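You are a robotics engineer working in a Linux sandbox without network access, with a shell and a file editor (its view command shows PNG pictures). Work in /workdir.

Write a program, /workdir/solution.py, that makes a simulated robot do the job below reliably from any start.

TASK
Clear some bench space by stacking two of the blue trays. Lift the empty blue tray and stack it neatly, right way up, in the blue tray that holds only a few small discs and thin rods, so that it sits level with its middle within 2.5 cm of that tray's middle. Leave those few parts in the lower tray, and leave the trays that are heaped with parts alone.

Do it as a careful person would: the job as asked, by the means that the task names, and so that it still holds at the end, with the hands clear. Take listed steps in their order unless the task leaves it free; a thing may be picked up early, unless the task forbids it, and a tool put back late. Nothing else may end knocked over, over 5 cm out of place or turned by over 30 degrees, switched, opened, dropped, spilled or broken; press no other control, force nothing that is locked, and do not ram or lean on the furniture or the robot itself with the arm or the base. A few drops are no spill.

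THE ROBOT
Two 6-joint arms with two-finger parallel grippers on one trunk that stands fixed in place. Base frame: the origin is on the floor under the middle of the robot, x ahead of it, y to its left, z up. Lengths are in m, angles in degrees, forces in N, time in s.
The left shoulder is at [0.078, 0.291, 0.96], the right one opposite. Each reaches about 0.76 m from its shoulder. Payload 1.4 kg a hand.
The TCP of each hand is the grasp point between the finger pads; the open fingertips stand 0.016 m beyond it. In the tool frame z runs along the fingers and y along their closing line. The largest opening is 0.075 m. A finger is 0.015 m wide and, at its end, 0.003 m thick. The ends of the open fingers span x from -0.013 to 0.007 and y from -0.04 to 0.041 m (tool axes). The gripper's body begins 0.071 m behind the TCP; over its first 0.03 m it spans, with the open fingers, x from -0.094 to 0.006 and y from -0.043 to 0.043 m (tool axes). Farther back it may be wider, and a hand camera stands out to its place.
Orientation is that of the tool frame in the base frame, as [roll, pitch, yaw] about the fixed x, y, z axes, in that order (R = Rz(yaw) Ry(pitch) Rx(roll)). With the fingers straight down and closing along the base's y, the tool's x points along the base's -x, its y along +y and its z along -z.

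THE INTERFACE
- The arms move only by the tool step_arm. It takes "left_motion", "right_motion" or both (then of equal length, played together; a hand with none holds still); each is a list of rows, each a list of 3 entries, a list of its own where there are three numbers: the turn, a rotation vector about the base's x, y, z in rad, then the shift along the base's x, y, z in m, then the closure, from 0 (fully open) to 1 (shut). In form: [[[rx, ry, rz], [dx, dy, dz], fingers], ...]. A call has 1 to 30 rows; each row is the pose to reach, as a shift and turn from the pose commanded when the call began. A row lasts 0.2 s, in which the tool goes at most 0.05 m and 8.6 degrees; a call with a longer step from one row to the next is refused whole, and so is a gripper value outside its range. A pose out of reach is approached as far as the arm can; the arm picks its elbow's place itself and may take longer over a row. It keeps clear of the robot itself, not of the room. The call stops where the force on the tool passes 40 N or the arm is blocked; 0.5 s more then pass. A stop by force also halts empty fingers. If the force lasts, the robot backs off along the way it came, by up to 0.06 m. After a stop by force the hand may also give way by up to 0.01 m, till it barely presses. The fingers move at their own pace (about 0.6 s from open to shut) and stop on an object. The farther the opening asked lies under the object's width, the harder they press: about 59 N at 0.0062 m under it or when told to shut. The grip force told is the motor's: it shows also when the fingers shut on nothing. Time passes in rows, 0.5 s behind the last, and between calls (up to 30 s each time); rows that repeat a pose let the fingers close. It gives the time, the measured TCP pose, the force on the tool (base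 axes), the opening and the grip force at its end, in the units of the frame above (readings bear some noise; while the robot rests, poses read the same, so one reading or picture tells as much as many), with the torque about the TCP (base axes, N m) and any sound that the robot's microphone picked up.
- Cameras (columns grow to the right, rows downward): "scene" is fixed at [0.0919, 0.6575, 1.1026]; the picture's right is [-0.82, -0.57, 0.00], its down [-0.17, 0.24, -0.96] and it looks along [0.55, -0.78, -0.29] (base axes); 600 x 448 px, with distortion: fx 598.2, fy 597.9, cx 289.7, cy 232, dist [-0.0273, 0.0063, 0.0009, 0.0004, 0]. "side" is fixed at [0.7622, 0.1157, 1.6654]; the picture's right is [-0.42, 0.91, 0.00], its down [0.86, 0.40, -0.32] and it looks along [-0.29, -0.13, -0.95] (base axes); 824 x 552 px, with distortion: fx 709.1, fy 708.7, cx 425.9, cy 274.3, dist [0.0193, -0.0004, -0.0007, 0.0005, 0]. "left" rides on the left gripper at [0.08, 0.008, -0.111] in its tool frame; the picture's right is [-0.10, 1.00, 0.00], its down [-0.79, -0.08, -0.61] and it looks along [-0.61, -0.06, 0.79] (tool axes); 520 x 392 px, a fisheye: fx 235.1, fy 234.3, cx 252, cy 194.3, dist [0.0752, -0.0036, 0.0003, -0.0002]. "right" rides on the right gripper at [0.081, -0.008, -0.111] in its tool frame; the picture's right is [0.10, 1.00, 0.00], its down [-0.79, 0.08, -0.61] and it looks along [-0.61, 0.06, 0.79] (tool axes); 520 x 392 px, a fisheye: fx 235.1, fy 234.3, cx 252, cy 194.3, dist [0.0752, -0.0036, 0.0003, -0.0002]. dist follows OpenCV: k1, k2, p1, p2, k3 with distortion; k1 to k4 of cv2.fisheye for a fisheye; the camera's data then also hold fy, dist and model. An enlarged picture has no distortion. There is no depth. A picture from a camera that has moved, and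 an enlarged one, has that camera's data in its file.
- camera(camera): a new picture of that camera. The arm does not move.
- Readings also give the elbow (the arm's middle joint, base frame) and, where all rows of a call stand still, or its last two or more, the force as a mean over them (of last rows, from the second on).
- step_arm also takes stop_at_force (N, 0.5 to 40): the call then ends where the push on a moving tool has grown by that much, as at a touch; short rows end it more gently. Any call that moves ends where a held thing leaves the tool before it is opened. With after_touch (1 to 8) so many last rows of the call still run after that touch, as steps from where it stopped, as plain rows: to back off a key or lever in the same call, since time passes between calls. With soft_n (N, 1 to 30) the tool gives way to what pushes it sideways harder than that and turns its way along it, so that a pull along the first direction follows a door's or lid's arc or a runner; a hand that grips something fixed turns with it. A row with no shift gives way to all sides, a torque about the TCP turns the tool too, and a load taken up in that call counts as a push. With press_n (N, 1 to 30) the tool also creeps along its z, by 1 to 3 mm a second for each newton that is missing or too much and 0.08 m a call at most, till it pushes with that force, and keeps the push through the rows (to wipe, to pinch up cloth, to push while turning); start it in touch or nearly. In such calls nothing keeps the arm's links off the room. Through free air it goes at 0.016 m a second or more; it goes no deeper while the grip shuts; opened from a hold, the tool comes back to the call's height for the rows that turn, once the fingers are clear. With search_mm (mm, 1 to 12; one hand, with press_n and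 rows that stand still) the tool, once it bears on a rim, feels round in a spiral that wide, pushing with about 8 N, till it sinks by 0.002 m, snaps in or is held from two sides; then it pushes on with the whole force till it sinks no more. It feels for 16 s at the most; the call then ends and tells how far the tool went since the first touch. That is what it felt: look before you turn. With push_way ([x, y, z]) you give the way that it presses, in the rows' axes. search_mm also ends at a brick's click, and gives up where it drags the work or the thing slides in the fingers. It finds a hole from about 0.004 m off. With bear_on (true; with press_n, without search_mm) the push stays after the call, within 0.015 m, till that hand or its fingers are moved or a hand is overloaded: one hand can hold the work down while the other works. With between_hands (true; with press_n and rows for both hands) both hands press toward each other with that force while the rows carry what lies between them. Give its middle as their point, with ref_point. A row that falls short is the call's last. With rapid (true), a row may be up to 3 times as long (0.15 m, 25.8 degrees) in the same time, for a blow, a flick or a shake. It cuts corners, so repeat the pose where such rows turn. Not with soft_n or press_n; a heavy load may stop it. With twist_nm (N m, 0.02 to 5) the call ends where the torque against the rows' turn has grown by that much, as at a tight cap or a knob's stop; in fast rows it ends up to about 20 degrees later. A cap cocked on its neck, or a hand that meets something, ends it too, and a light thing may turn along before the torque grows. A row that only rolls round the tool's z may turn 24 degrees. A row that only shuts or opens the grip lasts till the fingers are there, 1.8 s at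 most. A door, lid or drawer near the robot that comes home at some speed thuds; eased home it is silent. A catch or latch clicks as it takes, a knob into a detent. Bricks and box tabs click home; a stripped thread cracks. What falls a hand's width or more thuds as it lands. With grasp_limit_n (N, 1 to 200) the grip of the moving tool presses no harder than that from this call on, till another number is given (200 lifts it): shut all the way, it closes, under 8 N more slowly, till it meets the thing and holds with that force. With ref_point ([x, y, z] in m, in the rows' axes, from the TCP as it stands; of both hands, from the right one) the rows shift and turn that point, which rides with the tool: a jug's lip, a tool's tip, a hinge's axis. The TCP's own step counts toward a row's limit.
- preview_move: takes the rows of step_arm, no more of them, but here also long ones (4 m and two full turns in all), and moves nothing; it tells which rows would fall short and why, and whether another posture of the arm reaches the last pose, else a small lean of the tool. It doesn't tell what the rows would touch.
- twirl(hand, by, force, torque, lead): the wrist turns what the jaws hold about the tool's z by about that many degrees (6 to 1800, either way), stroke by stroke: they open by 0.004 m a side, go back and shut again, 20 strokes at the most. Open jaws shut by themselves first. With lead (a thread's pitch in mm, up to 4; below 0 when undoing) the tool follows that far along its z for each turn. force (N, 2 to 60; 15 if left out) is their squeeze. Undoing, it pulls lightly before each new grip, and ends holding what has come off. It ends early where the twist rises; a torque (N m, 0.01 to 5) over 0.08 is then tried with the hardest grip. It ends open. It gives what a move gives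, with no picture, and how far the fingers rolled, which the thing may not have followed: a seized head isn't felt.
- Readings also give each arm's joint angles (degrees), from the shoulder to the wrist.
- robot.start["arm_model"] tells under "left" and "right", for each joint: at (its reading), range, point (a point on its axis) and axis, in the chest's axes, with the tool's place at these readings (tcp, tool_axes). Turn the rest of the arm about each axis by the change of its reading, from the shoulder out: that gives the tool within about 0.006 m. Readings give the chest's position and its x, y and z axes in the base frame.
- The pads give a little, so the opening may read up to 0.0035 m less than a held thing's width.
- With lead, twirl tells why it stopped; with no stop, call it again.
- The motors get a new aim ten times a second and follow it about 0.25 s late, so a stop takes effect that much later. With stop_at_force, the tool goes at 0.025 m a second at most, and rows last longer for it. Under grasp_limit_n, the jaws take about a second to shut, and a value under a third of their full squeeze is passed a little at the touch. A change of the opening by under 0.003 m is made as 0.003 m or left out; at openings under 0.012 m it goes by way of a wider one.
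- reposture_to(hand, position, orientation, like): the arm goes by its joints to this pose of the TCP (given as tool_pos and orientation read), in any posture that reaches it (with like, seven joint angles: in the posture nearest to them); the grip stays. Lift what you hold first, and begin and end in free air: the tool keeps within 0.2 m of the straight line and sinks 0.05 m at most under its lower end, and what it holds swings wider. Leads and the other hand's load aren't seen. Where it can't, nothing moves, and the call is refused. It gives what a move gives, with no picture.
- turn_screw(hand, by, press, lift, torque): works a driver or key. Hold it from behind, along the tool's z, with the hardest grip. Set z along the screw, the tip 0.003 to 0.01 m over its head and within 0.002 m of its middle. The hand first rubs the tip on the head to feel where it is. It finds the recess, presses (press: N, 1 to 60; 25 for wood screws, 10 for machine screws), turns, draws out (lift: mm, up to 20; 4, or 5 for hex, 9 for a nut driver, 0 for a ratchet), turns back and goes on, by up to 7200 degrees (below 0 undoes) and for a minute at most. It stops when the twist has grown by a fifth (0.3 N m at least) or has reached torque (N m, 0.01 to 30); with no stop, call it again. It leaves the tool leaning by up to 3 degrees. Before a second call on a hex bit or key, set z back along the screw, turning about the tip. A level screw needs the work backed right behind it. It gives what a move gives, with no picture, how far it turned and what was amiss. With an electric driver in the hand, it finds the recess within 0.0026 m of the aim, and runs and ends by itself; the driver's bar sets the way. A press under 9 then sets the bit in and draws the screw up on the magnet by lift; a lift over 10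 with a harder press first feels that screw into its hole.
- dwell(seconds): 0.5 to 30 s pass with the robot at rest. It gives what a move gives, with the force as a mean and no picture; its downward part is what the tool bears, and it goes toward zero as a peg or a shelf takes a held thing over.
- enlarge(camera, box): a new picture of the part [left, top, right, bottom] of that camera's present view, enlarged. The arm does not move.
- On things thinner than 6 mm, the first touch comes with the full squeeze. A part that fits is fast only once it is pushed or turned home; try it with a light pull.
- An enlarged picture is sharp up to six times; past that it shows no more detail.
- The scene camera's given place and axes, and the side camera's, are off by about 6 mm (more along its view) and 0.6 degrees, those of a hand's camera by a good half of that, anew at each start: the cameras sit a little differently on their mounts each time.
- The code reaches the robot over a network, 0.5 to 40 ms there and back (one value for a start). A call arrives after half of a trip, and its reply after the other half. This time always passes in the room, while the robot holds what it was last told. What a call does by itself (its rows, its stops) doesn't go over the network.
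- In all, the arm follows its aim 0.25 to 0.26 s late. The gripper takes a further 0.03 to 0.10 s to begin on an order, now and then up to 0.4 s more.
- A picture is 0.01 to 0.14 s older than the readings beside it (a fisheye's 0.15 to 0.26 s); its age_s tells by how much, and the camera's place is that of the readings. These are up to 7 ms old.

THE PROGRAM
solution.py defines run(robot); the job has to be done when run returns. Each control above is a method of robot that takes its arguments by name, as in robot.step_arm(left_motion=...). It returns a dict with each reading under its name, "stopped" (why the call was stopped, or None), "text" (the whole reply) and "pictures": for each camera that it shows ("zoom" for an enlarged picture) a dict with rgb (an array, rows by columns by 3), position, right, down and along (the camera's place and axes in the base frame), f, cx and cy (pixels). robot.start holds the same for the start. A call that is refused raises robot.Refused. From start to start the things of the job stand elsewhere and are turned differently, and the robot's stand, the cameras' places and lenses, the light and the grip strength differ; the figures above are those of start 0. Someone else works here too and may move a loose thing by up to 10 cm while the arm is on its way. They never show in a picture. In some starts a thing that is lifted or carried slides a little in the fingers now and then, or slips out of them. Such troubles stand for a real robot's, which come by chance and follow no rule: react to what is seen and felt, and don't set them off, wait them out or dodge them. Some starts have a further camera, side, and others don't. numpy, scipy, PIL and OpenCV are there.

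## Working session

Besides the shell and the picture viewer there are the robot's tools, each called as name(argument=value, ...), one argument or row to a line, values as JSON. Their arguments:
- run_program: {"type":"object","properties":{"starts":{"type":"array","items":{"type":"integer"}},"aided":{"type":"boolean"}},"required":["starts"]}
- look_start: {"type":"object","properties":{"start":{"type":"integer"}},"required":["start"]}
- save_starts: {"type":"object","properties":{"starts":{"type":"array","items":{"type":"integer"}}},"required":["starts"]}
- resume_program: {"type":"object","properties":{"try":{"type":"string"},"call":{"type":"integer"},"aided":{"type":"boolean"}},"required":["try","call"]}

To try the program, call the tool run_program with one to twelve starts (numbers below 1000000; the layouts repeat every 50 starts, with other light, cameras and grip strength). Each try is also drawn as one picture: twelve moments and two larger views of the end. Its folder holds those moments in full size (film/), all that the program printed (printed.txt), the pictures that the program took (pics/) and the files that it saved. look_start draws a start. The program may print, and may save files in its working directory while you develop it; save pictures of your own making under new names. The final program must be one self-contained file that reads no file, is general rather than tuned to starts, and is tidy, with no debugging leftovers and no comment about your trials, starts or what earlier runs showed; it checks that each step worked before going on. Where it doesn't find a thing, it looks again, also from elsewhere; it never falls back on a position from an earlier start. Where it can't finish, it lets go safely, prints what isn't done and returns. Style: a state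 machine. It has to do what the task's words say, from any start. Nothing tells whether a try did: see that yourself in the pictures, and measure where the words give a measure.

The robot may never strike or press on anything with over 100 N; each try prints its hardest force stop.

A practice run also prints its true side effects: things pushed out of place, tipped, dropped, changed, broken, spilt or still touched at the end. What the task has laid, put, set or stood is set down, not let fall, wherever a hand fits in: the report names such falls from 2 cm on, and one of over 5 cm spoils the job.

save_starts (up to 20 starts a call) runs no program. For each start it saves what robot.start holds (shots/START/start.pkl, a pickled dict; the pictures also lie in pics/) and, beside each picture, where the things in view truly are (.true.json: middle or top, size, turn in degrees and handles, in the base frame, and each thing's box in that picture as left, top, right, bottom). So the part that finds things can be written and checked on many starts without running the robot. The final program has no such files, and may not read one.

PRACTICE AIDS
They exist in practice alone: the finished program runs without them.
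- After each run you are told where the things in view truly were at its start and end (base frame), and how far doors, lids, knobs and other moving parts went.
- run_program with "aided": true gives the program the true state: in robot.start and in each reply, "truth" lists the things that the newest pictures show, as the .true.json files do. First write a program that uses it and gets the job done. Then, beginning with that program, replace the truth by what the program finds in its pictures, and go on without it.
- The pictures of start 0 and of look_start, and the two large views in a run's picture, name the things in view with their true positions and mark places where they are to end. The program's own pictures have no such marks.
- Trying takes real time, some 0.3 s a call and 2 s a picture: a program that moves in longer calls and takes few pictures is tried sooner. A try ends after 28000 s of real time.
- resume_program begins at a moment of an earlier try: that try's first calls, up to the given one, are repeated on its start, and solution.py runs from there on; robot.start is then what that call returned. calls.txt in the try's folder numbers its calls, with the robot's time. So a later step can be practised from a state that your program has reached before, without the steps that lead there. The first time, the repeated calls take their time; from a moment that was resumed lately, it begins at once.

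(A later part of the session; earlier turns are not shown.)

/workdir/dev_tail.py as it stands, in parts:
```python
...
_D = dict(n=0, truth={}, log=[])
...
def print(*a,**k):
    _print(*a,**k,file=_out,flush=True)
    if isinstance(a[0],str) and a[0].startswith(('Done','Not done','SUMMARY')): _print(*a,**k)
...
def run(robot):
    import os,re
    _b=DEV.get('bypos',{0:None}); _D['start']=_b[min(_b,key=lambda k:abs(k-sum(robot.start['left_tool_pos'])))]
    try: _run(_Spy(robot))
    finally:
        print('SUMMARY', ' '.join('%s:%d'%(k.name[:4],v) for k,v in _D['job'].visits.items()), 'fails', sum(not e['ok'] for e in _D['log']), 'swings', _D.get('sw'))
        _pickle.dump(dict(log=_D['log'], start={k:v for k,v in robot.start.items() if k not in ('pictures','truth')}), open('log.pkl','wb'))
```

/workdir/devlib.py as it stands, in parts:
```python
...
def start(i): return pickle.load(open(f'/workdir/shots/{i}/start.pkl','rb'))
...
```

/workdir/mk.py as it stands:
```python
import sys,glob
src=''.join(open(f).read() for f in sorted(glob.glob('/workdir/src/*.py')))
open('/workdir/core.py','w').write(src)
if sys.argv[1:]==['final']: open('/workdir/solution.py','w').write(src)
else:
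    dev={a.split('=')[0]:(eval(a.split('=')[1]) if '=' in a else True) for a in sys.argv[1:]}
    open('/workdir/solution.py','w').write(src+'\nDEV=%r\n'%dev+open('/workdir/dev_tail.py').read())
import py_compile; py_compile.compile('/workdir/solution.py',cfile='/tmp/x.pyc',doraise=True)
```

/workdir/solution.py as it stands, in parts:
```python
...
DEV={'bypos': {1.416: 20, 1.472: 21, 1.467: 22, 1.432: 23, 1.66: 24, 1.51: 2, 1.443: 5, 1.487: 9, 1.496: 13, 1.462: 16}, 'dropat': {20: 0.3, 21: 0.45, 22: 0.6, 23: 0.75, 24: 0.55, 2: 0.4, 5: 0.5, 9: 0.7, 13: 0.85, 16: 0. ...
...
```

run_program(
  starts=[0,1,3,8,10,12,17,26],
  aided=true,
)

```text
start 0: the program ran to its end; ended at 113 s after 140 calls; force stops 0; side effects: none; picture: runs/031_start0/film.png
truly, at the start (base frame, m): spare tray middle [0.627, -0.125, 0.768], turned 135.0 degrees; kit tray middle [0.504, 0.182, 0.768], turned -39.0 degrees; wired heater core middle [0.507, 0.211, 0.757], turned 56.0 degrees; insulating sleeve middle [0.5, 0.084, 0.755], turned 61.0 degrees; insulating sleeve middle [0.517, 0.105, 0.755], turned 52.0 degrees; insulating sleeve middle [0.534, 0.126, 0.755], turned 43.0 degrees; wired heater core middle [0.528, 0.242, 0.757], turned 52.0 degrees; wired heater core middle [0.548, 0.272, 0.757], turned 49.0 degrees
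truly, at the end (base frame, m): spare tray middle [0.498, 0.182, 0.796], turned 141.0 degrees; kit tray middle [0.498, 0.183, 0.768], turned -39.0 degrees; top left small parts cabinet drawer middle [0.7, 0.481, 0.984], slid to 0.0 (shut 0.0, open 0.125)
truly, parts that move: top left small parts cabinet drawer slides from 0 (shut) to 125 (open) mm: 0 at the start, 0 to 0 on the way, 0 at the end; middle second small parts cabinet drawer slides from 0 (shut) to 125 (open) mm: 0 at the start, 0 to 0 on the way, 0 at the end; middle third small parts cabinet drawer slides from 0 (shut) to 125 (open) mm: 0 at the start, 0 to 0 on the way, 0 at the end; top second small parts cabinet drawer slides from 0 (shut) to 125 (open) mm: 0 at the start, 0 to 0 on the way, 0 at the end; top third small parts cabinet drawer slides from 0 (shut) to 125 (open) mm: 0 at the start, 0 to 0 on the way, 0 at the end; bottom second small parts cabinet drawer slides from 0 (shut) to 125 (open) mm: 0 at the start, 0 to 0 on the way, 0 at the end; middle left small parts cabinet drawer slides from 0 (shut) to 125 (open) mm: 0 at the start, 0 to 0 on the way, 0 at the end; bottom left small parts cabinet drawer slides from 0 (shut) to 125 (open) mm: 0 at the start, 0 to 0 on the way, 0 at the end
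Done: the empty tray sits level in the tray with the few parts.
SUMMARY SURV:3 CHOO:2 APPR:2 GRAS:2 LIFT:2 CARR:2 SET_:1 RELE:2 ALIG:1 INSE:1 fails 0 swings ['l1', 'l0', 'i0']

start 1: the program ran to its end; ended at 121 s after 160 calls; force stops 0; side effects: none; picture: runs/031_start1/film.png
truly, at the start (base frame, m): spare tray middle [0.611, -0.064, 0.768], turned 135.0 degrees; kit tray middle [0.511, 0.255, 0.768], turned -140.0 degrees; insulating sleeve middle [0.416, 0.278, 0.755], turned -40.0 degrees; insulating sleeve middle [0.433, 0.258, 0.755], turned -49.0 degrees; insulating sleeve middle [0.451, 0.237, 0.755], turned -58.0 degrees; wired heater core middle [0.539, 0.246, 0.757], turned -45.0 degrees; wired heater core middle [0.565, 0.22, 0.757], turned -49.0 degrees; wired heater core middle [0.591, 0.194, 0.757], turned -53.0 degrees
truly, at the end (base frame, m): spare tray middle [0.511, 0.248, 0.796], turned -141.0 degrees; kit tray middle [0.511, 0.248, 0.768], turned -141.0 degrees
truly, parts that move: middle left small parts cabinet drawer slides from 0 (shut) to 125 (open) mm: 0 at the start, 0 to 0 on the way, 0 at the end; bottom left small parts cabinet drawer slides from 0 (shut) to 125 (open) mm: 0 at the start, 0 to 0 on the way, 0 at the end; middle second small parts cabinet drawer slides from 0 (shut) to 125 (open) mm: 0 at the start, 0 to 0 on the way, 0 at the end; bottom second small parts cabinet drawer slides from 0 (shut) to 125 (open) mm: 0 at the start, 0 to 0 on the way, 0 at the end
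Done: the empty tray sits level in the tray with the few parts.
SUMMARY SURV:3 CHOO:2 APPR:2 GRAS:2 LIFT:2 CARR:3 SET_:1 RELE:2 ALIG:1 INSE:1 fails 0 swings ['l1', 'l1', 'i3']

start 3: the program ran to its end; ended at 153 s after 198 calls; force stops 0; side effects: none; picture: runs/031_start3/film.png
truly, at the start (base frame, m): spare tray middle [0.567, -0.113, 0.768], turned 135.0 degrees; kit tray middle [0.363, 0.152, 0.768], turned -52.0 degrees; wired heater core middle [0.373, 0.18, 0.757], turned 43.0 degrees; wired heater core middle [0.4, 0.205, 0.757], turned 39.0 degrees; wired heater core middle [0.428, 0.23, 0.756], turned 35.0 degrees; insulating sleeve middle [0.378, 0.091, 0.755], turned 30.0 degrees; insulating sleeve middle [0.357, 0.075, 0.755], turned 39.0 degrees; insulating sleeve middle [0.335, 0.058, 0.755], turned 48.0 degrees; plastic shell middle [0.669, 0.451, 0.869], turned 45.0 degrees; disc tub lid middle [0.728, 0.12, 0.798], turned -45.0 degrees; disc tub middle [0.728, 0.12, 0.775], turned -45.0 degrees; fibre wick middle [0.738, 0.383, 0.867], turned 45.0 degrees; plastic shell middle [0.69, 0.472, 0.869], turned 49.0 degrees
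truly, at the end (base frame, m): spare tray middle [0.364, 0.141, 0.796], turned 126.0 degrees; kit tray middle [0.364, 0.141, 0.768], turned -54.0 degrees; top left small parts cabinet drawer middle [0.7, 0.482, 0.984], slid to 0.0 (shut 0.0, open 0.125)
truly, parts that move: top left small parts cabinet drawer slides from 0 (shut) to 125 (open) mm: 0 at the start, 0 to 0 on the way, 0 at the end
Done: the empty tray sits level in the tray with the few parts.
SUMMARY SURV:4 CHOO:3 APPR:3 GRAS:2 LIFT:2 CARR:2 SET_:1 RELE:2 ALIG:3 INSE:2 fails 0 swings ['l3', 'l1', 'i2', 'i3']

start 8: the program ran to its end; ended at 112 s after 150 calls; force stops 0; side effects: none; picture: runs/031_start8/film.png
truly, at the start (base frame, m): spare tray middle [0.646, -0.131, 0.768], turned 135.0 degrees; kit tray middle [0.455, 0.154, 0.768], turned -25.0 degrees; wired heater core middle [0.452, 0.183, 0.757], turned 70.0 degrees; wired heater core middle [0.464, 0.218, 0.757], turned 66.0 degrees; wired heater core middle [0.477, 0.253, 0.757], turned 62.0 degrees; insulating sleeve middle [0.497, 0.107, 0.755], turned 57.0 degrees; insulating sleeve middle [0.486, 0.083, 0.755], turned 66.0 degrees; insulating sleeve middle [0.475, 0.058, 0.755], turned 75.0 degrees; plastic shell middle [0.669, 0.45, 0.869], turned 45.0 degrees; disc tub lid middle [0.728, 0.12, 0.798], turned -45.0 degrees; disc tub middle [0.728, 0.12, 0.775], turned -45.0 degrees
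truly, at the end (base frame, m): spare tray middle [0.453, 0.153, 0.796], turned 155.0 degrees; kit tray middle [0.453, 0.153, 0.768], turned -25.0 degrees; top left small parts cabinet drawer middle [0.7, 0.481, 0.984], slid to 0.0 (shut 0.0, open 0.125)
truly, parts that move: top left small parts cabinet drawer slides from 0 (shut) to 125 (open) mm: 0 at the start, 0 to 0 on the way, 0 at the end; top second small parts cabinet drawer slides from 0 (shut) to 125 (open) mm: 0 at the start, 0 to 0 on the way, 0 at the end; middle second small parts cabinet drawer slides from 0 (shut) to 125 (open) mm: 0 at the start, 0 to 0 on the way, 0 at the end; middle left small parts cabinet drawer slides from 0 (shut) to 125 (open) mm: 0 at the start, 0 to 0 on the way, 0 at the end; bottom left small parts cabinet drawer slides from 0 (shut) to 125 (open) mm: 0 at the start, 0 to 0 on the way, 0 at the end; bottom second small parts cabinet drawer slides from 0 (shut) to 125 (open) mm: 0 at the start, 0 to 0 on the way, 0 at the end
Done: the empty tray sits level in the tray with the few parts.
SUMMARY SURV:3 CHOO:2 APPR:2 GRAS:2 LIFT:2 CARR:3 SET_:1 RELE:2 ALIG:1 INSE:1 fails 0 swings ['l1', 'l2', 'i2']

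start 10: the program ran to its end; ended at 141 s after 163 calls; force stops 0; side effects: none; picture: runs/031_start10/film.png
truly, at the start (base frame, m): spare tray middle [0.614, -0.116, 0.768], turned 135.0 degrees; kit tray middle [0.455, 0.088, 0.768], turned -52.0 degrees; wired heater core middle [0.464, 0.116, 0.757], turned 43.0 degrees; wired heater core middle [0.491, 0.142, 0.757], turned 39.0 degrees; wired heater core middle [0.518, 0.167, 0.757], turned 35.0 degrees; insulating sleeve middle [0.471, 0.027, 0.755], turned 30.0 degrees; insulating sleeve middle [0.45, 0.011, 0.755], turned 39.0 degrees; insulating sleeve middle [0.429, -0.006, 0.755], turned 48.0 degrees; disc tub lid middle [0.764, 0.156, 0.798], turned -45.0 degrees; disc tub middle [0.764, 0.156, 0.775], turned -45.0 degrees
truly, at the end (base frame, m): spare tray middle [0.451, 0.089, 0.796], turned 128.0 degrees; kit tray middle [0.451, 0.088, 0.768], turned -52.0 degrees
Done: the empty tray sits level in the tray with the few parts.
SUMMARY SURV:3 CHOO:2 APPR:2 GRAS:2 LIFT:2 CARR:2 SET_:1 RELE:2 ALIG:1 INSE:1 fails 0 swings ['l7', 'l5', 'i6']

start 12: the program ran to its end; ended at 114 s after 149 calls; force stops 0; side effects: none; picture: runs/031_start12/film.png
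truly, at the start (base frame, m): spare tray middle [0.6, -0.144, 0.768], turned 135.0 degrees; kit tray middle [0.505, 0.122, 0.768], turned 139.0 degrees; insulating sleeve middle [0.477, 0.178, 0.755], turned -139.0 degrees; insulating sleeve middle [0.495, 0.199, 0.755], turned -130.0 degrees; insulating sleeve middle [0.512, 0.219, 0.755], turned -121.0 degrees; wired heater core middle [0.501, 0.092, 0.757], turned -126.0 degrees; wired heater core middle [0.479, 0.062, 0.757], turned -130.0 degrees; wired heater core middle [0.457, 0.032, 0.757], turned -133.0 degrees; plastic shell middle [0.704, 0.415, 0.869], turned 45.0 degrees; disc tub lid middle [0.764, 0.085, 0.798], turned -45.0 degrees; plastic shell middle [0.725, 0.436, 0.869], turned 49.0 degrees; fibre wick middle [0.774, 0.347, 0.867], turned 45.0 degrees; disc tub middle [0.764, 0.085, 0.775], turned -45.0 degrees; top left small parts cabinet drawer middle [0.735, 0.446, 0.984], slid to 0.0 (shut 0.0, open 0.125); middle left small parts cabinet drawer middle [0.735, 0.446, 0.887], slid to 0.0 (shut 0.0, open 0.125)
truly, at the end (base frame, m): spare tray middle [0.499, 0.123, 0.796], turned 139.0 degrees; kit tray middle [0.498, 0.124, 0.768], turned 139.0 degrees
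truly, parts that move: top left small parts cabinet drawer slides from 0 (shut) to 125 (open) mm: 0 at the start, 0 to 0 on the way, 0 at the end; middle left small parts cabinet drawer slides from 0 (shut) to 125 (open) mm: 0 at the start, 0 to 0 on the way, 0 at the end; bottom left small parts cabinet drawer slides from 0 (shut) to 125 (open) mm: 0 at the start, 0 to 0 on the way, 0 at the end; bottom second small parts cabinet drawer slides from 0 (shut) to 125 (open) mm: 0 at the start, 0 to 0 on the way, 0 at the end; middle second small parts cabinet drawer slides from 0 (shut) to 125 (open) mm: 0 at the start, 0 to 0 on the way, 0 at the end
Done: the empty tray sits level in the tray with the few parts.
SUMMARY SURV:3 CHOO:2 APPR:2 GRAS:2 LIFT:2 CARR:2 SET_:1 RELE:2 ALIG:1 INSE:1 fails 0 swings ['l1', 'l1', 'i1']

start 17: the program ran to its end; ended at 110 s after 141 calls; force stops 0; side effects: none; picture: runs/031_start17/film.png
truly, at the start (base frame, m): spare tray middle [0.578, -0.074, 0.768], turned 135.0 degrees; kit tray middle [0.421, 0.224, 0.768], turned -45.0 degrees; insulating sleeve middle [0.406, 0.127, 0.755], turned 55.0 degrees; insulating sleeve middle [0.425, 0.146, 0.755], turned 46.0 degrees; wired heater core middle [0.427, 0.253, 0.757], turned 50.0 degrees; insulating sleeve middle [0.444, 0.165, 0.755], turned 37.0 degrees; wired heater core middle [0.451, 0.281, 0.757], turned 46.0 degrees; wired heater core middle [0.475, 0.309, 0.757], turned 42.0 degrees; disc tub lid middle [0.728, 0.191, 0.798], turned -45.0 degrees; disc tub middle [0.728, 0.191, 0.775], turned -45.0 degrees
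truly, at the end (base frame, m): spare tray middle [0.416, 0.224, 0.796], turned 134.0 degrees; kit tray middle [0.416, 0.224, 0.768], turned -46.0 degrees
truly, parts that move: middle left small parts cabinet drawer slides from 0 (shut) to 125 (open) mm: 0 at the start, 0 to 0 on the way, 0 at the end; bottom left small parts cabinet drawer slides from 0 (shut) to 125 (open) mm: 0 at the start, 0 to 0 on the way, 0 at the end; bottom second small parts cabinet drawer slides from 0 (shut) to 125 (open) mm: 0 at the start, 0 to 0 on the way, 0 at the end; top left small parts cabinet drawer slides from 0 (shut) to 125 (open) mm: 0 at the start, 0 to 0 on the way, 0 at the end
Done: the empty tray sits level in the tray with the few parts.
SUMMARY SURV:3 CHOO:2 APPR:2 GRAS:2 LIFT:2 CARR:2 SET_:1 RELE:2 ALIG:1 INSE:1 fails 0 swings ['l1', 'l0', 'i3']

start 26: the program ran to its end; ended at 135 s after 177 calls; force stops 0; side effects: none; picture: runs/031_start26/film.png
truly, at the start (base frame, m): spare tray middle [0.648, -0.136, 0.768], turned 135.0 degrees; kit tray middle [0.408, 0.159, 0.768], turned -21.0 degrees; wired heater core middle [0.402, 0.188, 0.757], turned 74.0 degrees; wired heater core middle [0.412, 0.224, 0.757], turned 70.0 degrees; wired heater core middle [0.423, 0.259, 0.757], turned 66.0 degrees; insulating sleeve middle [0.453, 0.115, 0.755], turned 61.0 degrees; insulating sleeve middle [0.444, 0.09, 0.755], turned 70.0 degrees; insulating sleeve middle [0.434, 0.065, 0.755], turned 79.0 degrees; disc tub lid middle [0.764, 0.156, 0.798], turned -45.0 degrees; disc tub middle [0.764, 0.156, 0.775], turned -45.0 degrees; plastic shell middle [0.704, 0.486, 0.869], turned 45.0 degrees
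truly, at the end (base frame, m): spare tray middle [0.405, 0.159, 0.796], turned 159.0 degrees; kit tray middle [0.404, 0.158, 0.768], turned -21.0 degrees
Done: the empty tray sits level in the tray with the few parts.
SUMMARY SURV:4 CHOO:3 APPR:3 GRAS:2 LIFT:2 CARR:3 SET_:1 RELE:2 ALIG:1 INSE:1 fails 0 swings ['l1', 'l0', 'i1']
```

```bash
cd /workdir && cat > bypos.py <<'EOF'
import pickle,sys
def key(s): return tuple(round(float(x),3) for x in [*s['left_tool_pos'],*s['right_tool_pos']])
d={key(pickle.load(open(f'shots/{i}/start.pkl','rb'))):int(i) for i in sys.argv[1:]}
assert len(d)==len(sys.argv)-1, d
print('bypos='+repr(d).replace(' ',''))
EOF
python - <<'EOF'
p='dev_tail.py'; s=open(p).read()
a="_b=DEV.get('bypos',{0:None}); _D['start']=_b[min(_b,key=lambda k:abs(k-sum(robot.start['left_tool_pos'])))]"
assert a in s
s=s.replace(a,"_b=DEV.get('bypos',{0:None}); _D['start']=_b[min(_b,key=lambda k:np.abs(np.array(k)-np.r_[robot.start['left_tool_pos'],robot.start['right_tool_pos']]).sum())]")
open(p,'w').write(s)
EOF
B=$(python bypos.py 0 1 3 8 10 12 17 26) && python mk.py $B noside "drop={0:3,8:4,10:3,17:3}" "dropat={1:1.0,3:0.96,12:1.03,26:0.92}" && grep -n "^DEV=" solution.py | cut -c1-900; grep -c "searched" solution.py; for s in 0 1 3 8 10 12 17 26; do grep -h "FORCED" runs/031_start$s/dev.txt; done | tr '\n' ' '
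```

```text
1270:DEV={'bypos': {(0.294, 0.162, 0.995, 0.357, -0.165, 0.943): 0, (0.31, 0.242, 0.964, 0.285, -0.426, 0.98): 1, (0.337, 0.205, 0.942, 0.269, -0.453, 1.014): 3, (0.341, 0.196, 0.976, 0.266, -0.459, 0.973): 8, (0.357, 0.17, 0.944, 0.347, -0.186, 0.943): 10, (0.382, 0.189, 0.943, 0.375, -0.186, 0.943): 12, (0.343, 0.195, 0.942, 0.285, -0.432, 0.977): 17, (0.363, 0.207, 0.943, 0.266, -0.46, 0.975): 26}, 'noside': True, 'drop': {0: 3, 8: 4, 10: 3, 17: 3}, 'dropat': {1: 1.0, 3: 0.96, 12: 1.03, 26: 0.92}}
3
    FORCED DROP AT 0.5     FORCED DROP AT 0.4     FORCED DROP AT 0.7     FORCED DROP AT 0.4     FORCED DROP AT 0.45     FORCED DROP AT 0.4     FORCED DROP AT 0.7     FORCED DROP AT 0.4 
```

run_program(
  starts=[0,1,3,8,10,12,17,26],
  aided=true,
)

```text
start 0: the program ran to its end; ended at 113 s after 137 calls; force stops 0; side effects: none; picture: runs/032_start0/film.png
truly, at the start (base frame, m): spare tray middle [0.627, -0.125, 0.768], turned 135.0 degrees; kit tray middle [0.504, 0.182, 0.768], turned -39.0 degrees; wired heater core middle [0.507, 0.211, 0.757], turned 56.0 degrees; insulating sleeve middle [0.5, 0.084, 0.755], turned 61.0 degrees; insulating sleeve middle [0.517, 0.105, 0.755], turned 52.0 degrees; insulating sleeve middle [0.534, 0.126, 0.755], turned 43.0 degrees; wired heater core middle [0.528, 0.242, 0.757], turned 52.0 degrees; wired heater core middle [0.548, 0.272, 0.757], turned 49.0 degrees
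truly, at the end (base frame, m): spare tray middle [0.502, 0.178, 0.796], turned 141.0 degrees; kit tray middle [0.502, 0.178, 0.768], turned -39.0 degrees; top left small parts cabinet drawer middle [0.7, 0.481, 0.984], slid to 0.0 (shut 0.0, open 0.125); wired heater core middle [0.504, 0.209, 0.757], turned 56.0 degrees; wired heater core middle [0.525, 0.24, 0.757], turned 52.0 degrees; wired heater core middle [0.546, 0.27, 0.757], turned 48.0 degrees
truly, parts that move: top left small parts cabinet drawer slides from 0 (shut) to 125 (open) mm: 0 at the start, 0 to 0 on the way, 0 at the end; middle second small parts cabinet drawer slides from 0 (shut) to 125 (open) mm: 0 at the start, 0 to 0 on the way, 0 at the end; middle third small parts cabinet drawer slides from 0 (shut) to 125 (open) mm: 0 at the start, 0 to 0 on the way, 0 at the end; middle left small parts cabinet drawer slides from 0 (shut) to 125 (open) mm: 0 at the start, 0 to 0 on the way, 0 at the end; bottom left small parts cabinet drawer slides from 0 (shut) to 125 (open) mm: 0 at the start, 0 to 0 on the way, 0 at the end; bottom second small parts cabinet drawer slides from 0 (shut) to 125 (open) mm: 0 at the start, 0 to 0 on the way, 0 at the end; top second small parts cabinet drawer slides from 0 (shut) to 125 (open) mm: 0 at the start, 0 to 0 on the way, 0 at the end
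Done: the empty tray sits level in the tray with the few parts.
SUMMARY SURV:3 CHOO:2 APPR:2 GRAS:2 LIFT:2 CARR:3 SET_:1 RELE:2 ALIG:1 INSE:1 fails 0 swings ['l1', 'l1', 'i1']

start 1: the program ran to its end; ended at 317 s after 409 calls; force stops 0; side effects: kit sleeve was pushed out of place; kit sleeve was pushed out of place; kit sleeve was pushed out of place; picture: runs/032_start1/film.png
truly, at the start (base frame, m): spare tray middle [0.611, -0.064, 0.768], turned 135.0 degrees; kit tray middle [0.511, 0.255, 0.768], turned -140.0 degrees; insulating sleeve middle [0.416, 0.278, 0.755], turned -40.0 degrees; insulating sleeve middle [0.433, 0.258, 0.755], turned -49.0 degrees; insulating sleeve middle [0.451, 0.237, 0.755], turned -58.0 degrees; wired heater core middle [0.539, 0.246, 0.757], turned -45.0 degrees; wired heater core middle [0.565, 0.22, 0.757], turned -49.0 degrees; wired heater core middle [0.591, 0.194, 0.757], turned -53.0 degrees
truly, at the end (base frame, m): spare tray middle [0.515, 0.268, 0.796], turned -144.0 degrees; kit tray middle [0.514, 0.268, 0.768], turned -144.0 degrees; insulating sleeve middle [0.484, 0.34, 0.755], turned -50.0 degrees; insulating sleeve middle [0.504, 0.322, 0.755], turned -54.0 degrees; insulating sleeve middle [0.512, 0.296, 0.755], turned -60.0 degrees
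truly, parts that move: middle left small parts cabinet drawer slides from 0 (shut) to 125 (open) mm: 0 at the start, 0 to 0 on the way, 0 at the end; middle second small parts cabinet drawer slides from 0 (shut) to 125 (open) mm: 0 at the start, 0 to 0 on the way, 0 at the end; bottom left small parts cabinet drawer slides from 0 (shut) to 125 (open) mm: 0 at the start, 0 to 0 on the way, 0 at the end; bottom second small parts cabinet drawer slides from 0 (shut) to 125 (open) mm: 0 at the start, 0 to 0 on the way, 0 at the end
Done: the empty tray sits level in the tray with the few parts.
SUMMARY SURV:8 CHOO:7 APPR:7 GRAS:7 LIFT:4 CARR:2 SET_:3 RELE:4 ALIG:1 INSE:1 fails 1 swings ['l1', 'l23', 'l0', 'l15', 'i17']

start 3: the program ran to its end; ended at 119 s after 136 calls; force stops 0; side effects: none; picture: runs/032_start3/film.png
truly, at the start (base frame, m): spare tray middle [0.567, -0.113, 0.768], turned 135.0 degrees; kit tray middle [0.363, 0.152, 0.768], turned -52.0 degrees; wired heater core middle [0.373, 0.18, 0.757], turned 43.0 degrees; wired heater core middle [0.4, 0.205, 0.757], turned 39.0 degrees; wired heater core middle [0.428, 0.23, 0.756], turned 35.0 degrees; insulating sleeve middle [0.378, 0.091, 0.755], turned 30.0 degrees; insulating sleeve middle [0.357, 0.075, 0.755], turned 39.0 degrees; insulating sleeve middle [0.335, 0.058, 0.755], turned 48.0 degrees; plastic shell middle [0.669, 0.451, 0.869], turned 45.0 degrees; disc tub lid middle [0.728, 0.12, 0.798], turned -45.0 degrees; disc tub middle [0.728, 0.12, 0.775], turned -45.0 degrees; fibre wick middle [0.738, 0.383, 0.867], turned 45.0 degrees; plastic shell middle [0.69, 0.472, 0.869], turned 49.0 degrees
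truly, at the end (base frame, m): spare tray middle [0.363, 0.15, 0.797], turned 129.0 degrees; kit tray middle [0.362, 0.15, 0.768], turned -52.0 degrees; wired heater core middle [0.372, 0.177, 0.756], turned 43.0 degrees; top left small parts cabinet drawer middle [0.7, 0.482, 0.984], slid to 0.0 (shut 0.0, open 0.125)
truly, parts that move: top left small parts cabinet drawer slides from 0 (shut) to 125 (open) mm: 0 at the start, 0 to 0 on the way, 0 at the end
Done: the empty tray sits level in the tray with the few parts.
SUMMARY SURV:3 CHOO:2 APPR:2 GRAS:2 LIFT:2 CARR:2 SET_:1 RELE:2 ALIG:1 INSE:1 fails 0 swings ['l1', 'l2', 'i3']

start 8: the program ran to its end; ended at 133 s after 170 calls; force stops 0; side effects: none; picture: runs/032_start8/film.png
truly, at the start (base frame, m): spare tray middle [0.646, -0.131, 0.768], turned 135.0 degrees; kit tray middle [0.455, 0.154, 0.768], turned -25.0 degrees; wired heater core middle [0.452, 0.183, 0.757], turned 70.0 degrees; wired heater core middle [0.464, 0.218, 0.757], turned 66.0 degrees; wired heater core middle [0.477, 0.253, 0.757], turned 62.0 degrees; insulating sleeve middle [0.497, 0.107, 0.755], turned 57.0 degrees; insulating sleeve middle [0.486, 0.083, 0.755], turned 66.0 degrees; insulating sleeve middle [0.475, 0.058, 0.755], turned 75.0 degrees; plastic shell middle [0.669, 0.45, 0.869], turned 45.0 degrees; disc tub lid middle [0.728, 0.12, 0.798], turned -45.0 degrees; disc tub middle [0.728, 0.12, 0.775], turned -45.0 degrees
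truly, at the end (base frame, m): spare tray middle [0.462, 0.175, 0.796], turned 155.0 degrees; kit tray middle [0.461, 0.175, 0.768], turned -25.0 degrees; wired heater core middle [0.455, 0.201, 0.757], turned 70.0 degrees; top left small parts cabinet drawer middle [0.7, 0.481, 0.984], slid to 0.0 (shut 0.0, open 0.125)
truly, parts that move: top left small parts cabinet drawer slides from 0 (shut) to 125 (open) mm: 0 at the start, 0 to 0 on the way, 0 at the end
Done: the empty tray sits level in the tray with the few parts.
SUMMARY SURV:4 CHOO:3 APPR:3 GRAS:3 LIFT:2 CARR:3 SET_:1 RELE:2 ALIG:1 INSE:1 fails 0 swings ['l1', 'l6', 'i6']

start 10: the program ran to its end; ended at 184 s after 235 calls; force stops 0; side effects: none; picture: runs/032_start10/film.png
truly, at the start (base frame, m): spare tray middle [0.614, -0.116, 0.768], turned 135.0 degrees; kit tray middle [0.455, 0.088, 0.768], turned -52.0 degrees; wired heater core middle [0.464, 0.116, 0.757], turned 43.0 degrees; wired heater core middle [0.491, 0.142, 0.757], turned 39.0 degrees; wired heater core middle [0.518, 0.167, 0.757], turned 35.0 degrees; insulating sleeve middle [0.471, 0.027, 0.755], turned 30.0 degrees; insulating sleeve middle [0.45, 0.011, 0.755], turned 39.0 degrees; insulating sleeve middle [0.429, -0.006, 0.755], turned 48.0 degrees; disc tub lid middle [0.764, 0.156, 0.798], turned -45.0 degrees; disc tub middle [0.764, 0.156, 0.775], turned -45.0 degrees
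truly, at the end (base frame, m): spare tray middle [0.456, 0.099, 0.797], turned 126.0 degrees; kit tray middle [0.456, 0.098, 0.768], turned -53.0 degrees
Done: the empty tray sits level in the tray with the few parts.
SUMMARY SURV:3 CHOO:2 APPR:2 GRAS:2 LIFT:2 CARR:3 ALIG:8 SET_:1 RELE:2 INSE:4 fails 0 swings ['l2', 'l1', 'i3', 'i6', 'i9', 'i9']

start 12: the program ran to its end; ended at 126 s after 145 calls; force stops 0; side effects: none; picture: runs/032_start12/film.png
truly, at the start (base frame, m): spare tray middle [0.6, -0.144, 0.768], turned 135.0 degrees; kit tray middle [0.505, 0.122, 0.768], turned 139.0 degrees; insulating sleeve middle [0.477, 0.178, 0.755], turned -139.0 degrees; insulating sleeve middle [0.495, 0.199, 0.755], turned -130.0 degrees; insulating sleeve middle [0.512, 0.219, 0.755], turned -121.0 degrees; wired heater core middle [0.501, 0.092, 0.757], turned -126.0 degrees; wired heater core middle [0.479, 0.062, 0.757], turned -130.0 degrees; wired heater core middle [0.457, 0.032, 0.757], turned -133.0 degrees; plastic shell middle [0.704, 0.415, 0.869], turned 45.0 degrees; disc tub lid middle [0.764, 0.085, 0.798], turned -45.0 degrees; plastic shell middle [0.725, 0.436, 0.869], turned 49.0 degrees; fibre wick middle [0.774, 0.347, 0.867], turned 45.0 degrees; disc tub middle [0.764, 0.085, 0.775], turned -45.0 degrees; top left small parts cabinet drawer middle [0.735, 0.446, 0.984], slid to 0.0 (shut 0.0, open 0.125); middle left small parts cabinet drawer middle [0.735, 0.446, 0.887], slid to 0.0 (shut 0.0, open 0.125)
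truly, at the end (base frame, m): spare tray middle [0.503, 0.122, 0.796], turned 139.0 degrees; kit tray middle [0.503, 0.122, 0.768], turned 139.0 degrees
truly, parts that move: top left small parts cabinet drawer slides from 0 (shut) to 125 (open) mm: 0 at the start, 0 to 0 on the way, 0 at the end; middle left small parts cabinet drawer slides from 0 (shut) to 125 (open) mm: 0 at the start, 0 to 0 on the way, 0 at the end; bottom left small parts cabinet drawer slides from 0 (shut) to 125 (open) mm: 0 at the start, 0 to 0 on the way, 0 at the end; top second small parts cabinet drawer slides from 0 (shut) to 125 (open) mm: 0 at the start, 0 to 0 on the way, 0 at the end; middle second small parts cabinet drawer slides from 0 (shut) to 125 (open) mm: 0 at the start, 0 to 0 on the way, 0 at the end; bottom second small parts cabinet drawer slides from 0 (shut) to 125 (open) mm: 0 at the start, 0 to 0 on the way, 0 at the end
Done: the empty tray sits level in the tray with the few parts.
SUMMARY SURV:4 CHOO:3 APPR:3 GRAS:2 LIFT:2 CARR:2 SET_:1 RELE:2 ALIG:1 INSE:1 fails 0 swings ['l2', 'l1', 'i1']

start 17: the program ran to its end; ended at 137 s after 175 calls; force stops 0; side effects: none; picture: runs/032_start17/film.png
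truly, at the start (base frame, m): spare tray middle [0.578, -0.074, 0.768], turned 135.0 degrees; kit tray middle [0.421, 0.224, 0.768], turned -45.0 degrees; insulating sleeve middle [0.406, 0.127, 0.755], turned 55.0 degrees; insulating sleeve middle [0.425, 0.146, 0.755], turned 46.0 degrees; wired heater core middle [0.427, 0.253, 0.757], turned 50.0 degrees; insulating sleeve middle [0.444, 0.165, 0.755], turned 37.0 degrees; wired heater core middle [0.451, 0.281, 0.757], turned 46.0 degrees; wired heater core middle [0.475, 0.309, 0.757], turned 42.0 degrees; disc tub lid middle [0.728, 0.191, 0.798], turned -45.0 degrees; disc tub middle [0.728, 0.191, 0.775], turned -45.0 degrees
truly, at the end (base frame, m): spare tray middle [0.429, 0.216, 0.796], turned 134.0 degrees; kit tray middle [0.429, 0.216, 0.768], turned -46.0 degrees; wired heater core middle [0.434, 0.247, 0.757], turned 49.0 degrees; wired heater core middle [0.458, 0.275, 0.757], turned 45.0 degrees; wired heater core middle [0.483, 0.302, 0.757], turned 41.0 degrees; insulating sleeve middle [0.45, 0.158, 0.755], turned 37.0 degrees; insulating sleeve middle [0.431, 0.139, 0.755], turned 45.0 degrees; insulating sleeve middle [0.413, 0.12, 0.755], turned 54.0 degrees
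truly, parts that move: middle second small parts cabinet drawer slides from 0 (shut) to 125 (open) mm: 0 at the start, 0 to 0 on the way, 0 at the end; middle left small parts cabinet drawer slides from 0 (shut) to 125 (open) mm: 0 at the start, 0 to 0 on the way, 0 at the end; bottom left small parts cabinet drawer slides from 0 (shut) to 125 (open) mm: 0 at the start, 0 to 0 on the way, 0 at the end; top left small parts cabinet drawer slides from 0 (shut) to 125 (open) mm: 0 at the start, 0 to 0 on the way, 0 at the end
Done: the empty tray sits level in the tray with the few parts.
SUMMARY SURV:4 CHOO:3 APPR:3 GRAS:3 LIFT:2 CARR:3 SET_:1 RELE:2 ALIG:1 INSE:1 fails 0 swings ['l2', 'l1', 'i2']

start 26: the program ran to its end; ended at 128 s after 153 calls; force stops 0; side effects: none; picture: runs/032_start26/film.png
truly, at the start (base frame, m): spare tray middle [0.648, -0.136, 0.768], turned 135.0 degrees; kit tray middle [0.408, 0.159, 0.768], turned -21.0 degrees; wired heater core middle [0.402, 0.188, 0.757], turned 74.0 degrees; wired heater core middle [0.412, 0.224, 0.757], turned 70.0 degrees; wired heater core middle [0.423, 0.259, 0.757], turned 66.0 degrees; insulating sleeve middle [0.453, 0.115, 0.755], turned 61.0 degrees; insulating sleeve middle [0.444, 0.09, 0.755], turned 70.0 degrees; insulating sleeve middle [0.434, 0.065, 0.755], turned 79.0 degrees; disc tub lid middle [0.764, 0.156, 0.798], turned -45.0 degrees; disc tub middle [0.764, 0.156, 0.775], turned -45.0 degrees; plastic shell middle [0.704, 0.486, 0.869], turned 45.0 degrees
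truly, at the end (base frame, m): spare tray middle [0.405, 0.159, 0.796], turned 159.0 degrees; kit tray middle [0.405, 0.158, 0.768], turned -21.0 degrees; wired heater core middle [0.41, 0.223, 0.757], turned 70.0 degrees
Done: the empty tray sits level in the tray with the few parts.
SUMMARY SURV:4 CHOO:3 APPR:3 GRAS:3 LIFT:2 CARR:2 SET_:1 RELE:2 ALIG:1 INSE:1 fails 0 swings ['l0', 'l2', 'i2']
```

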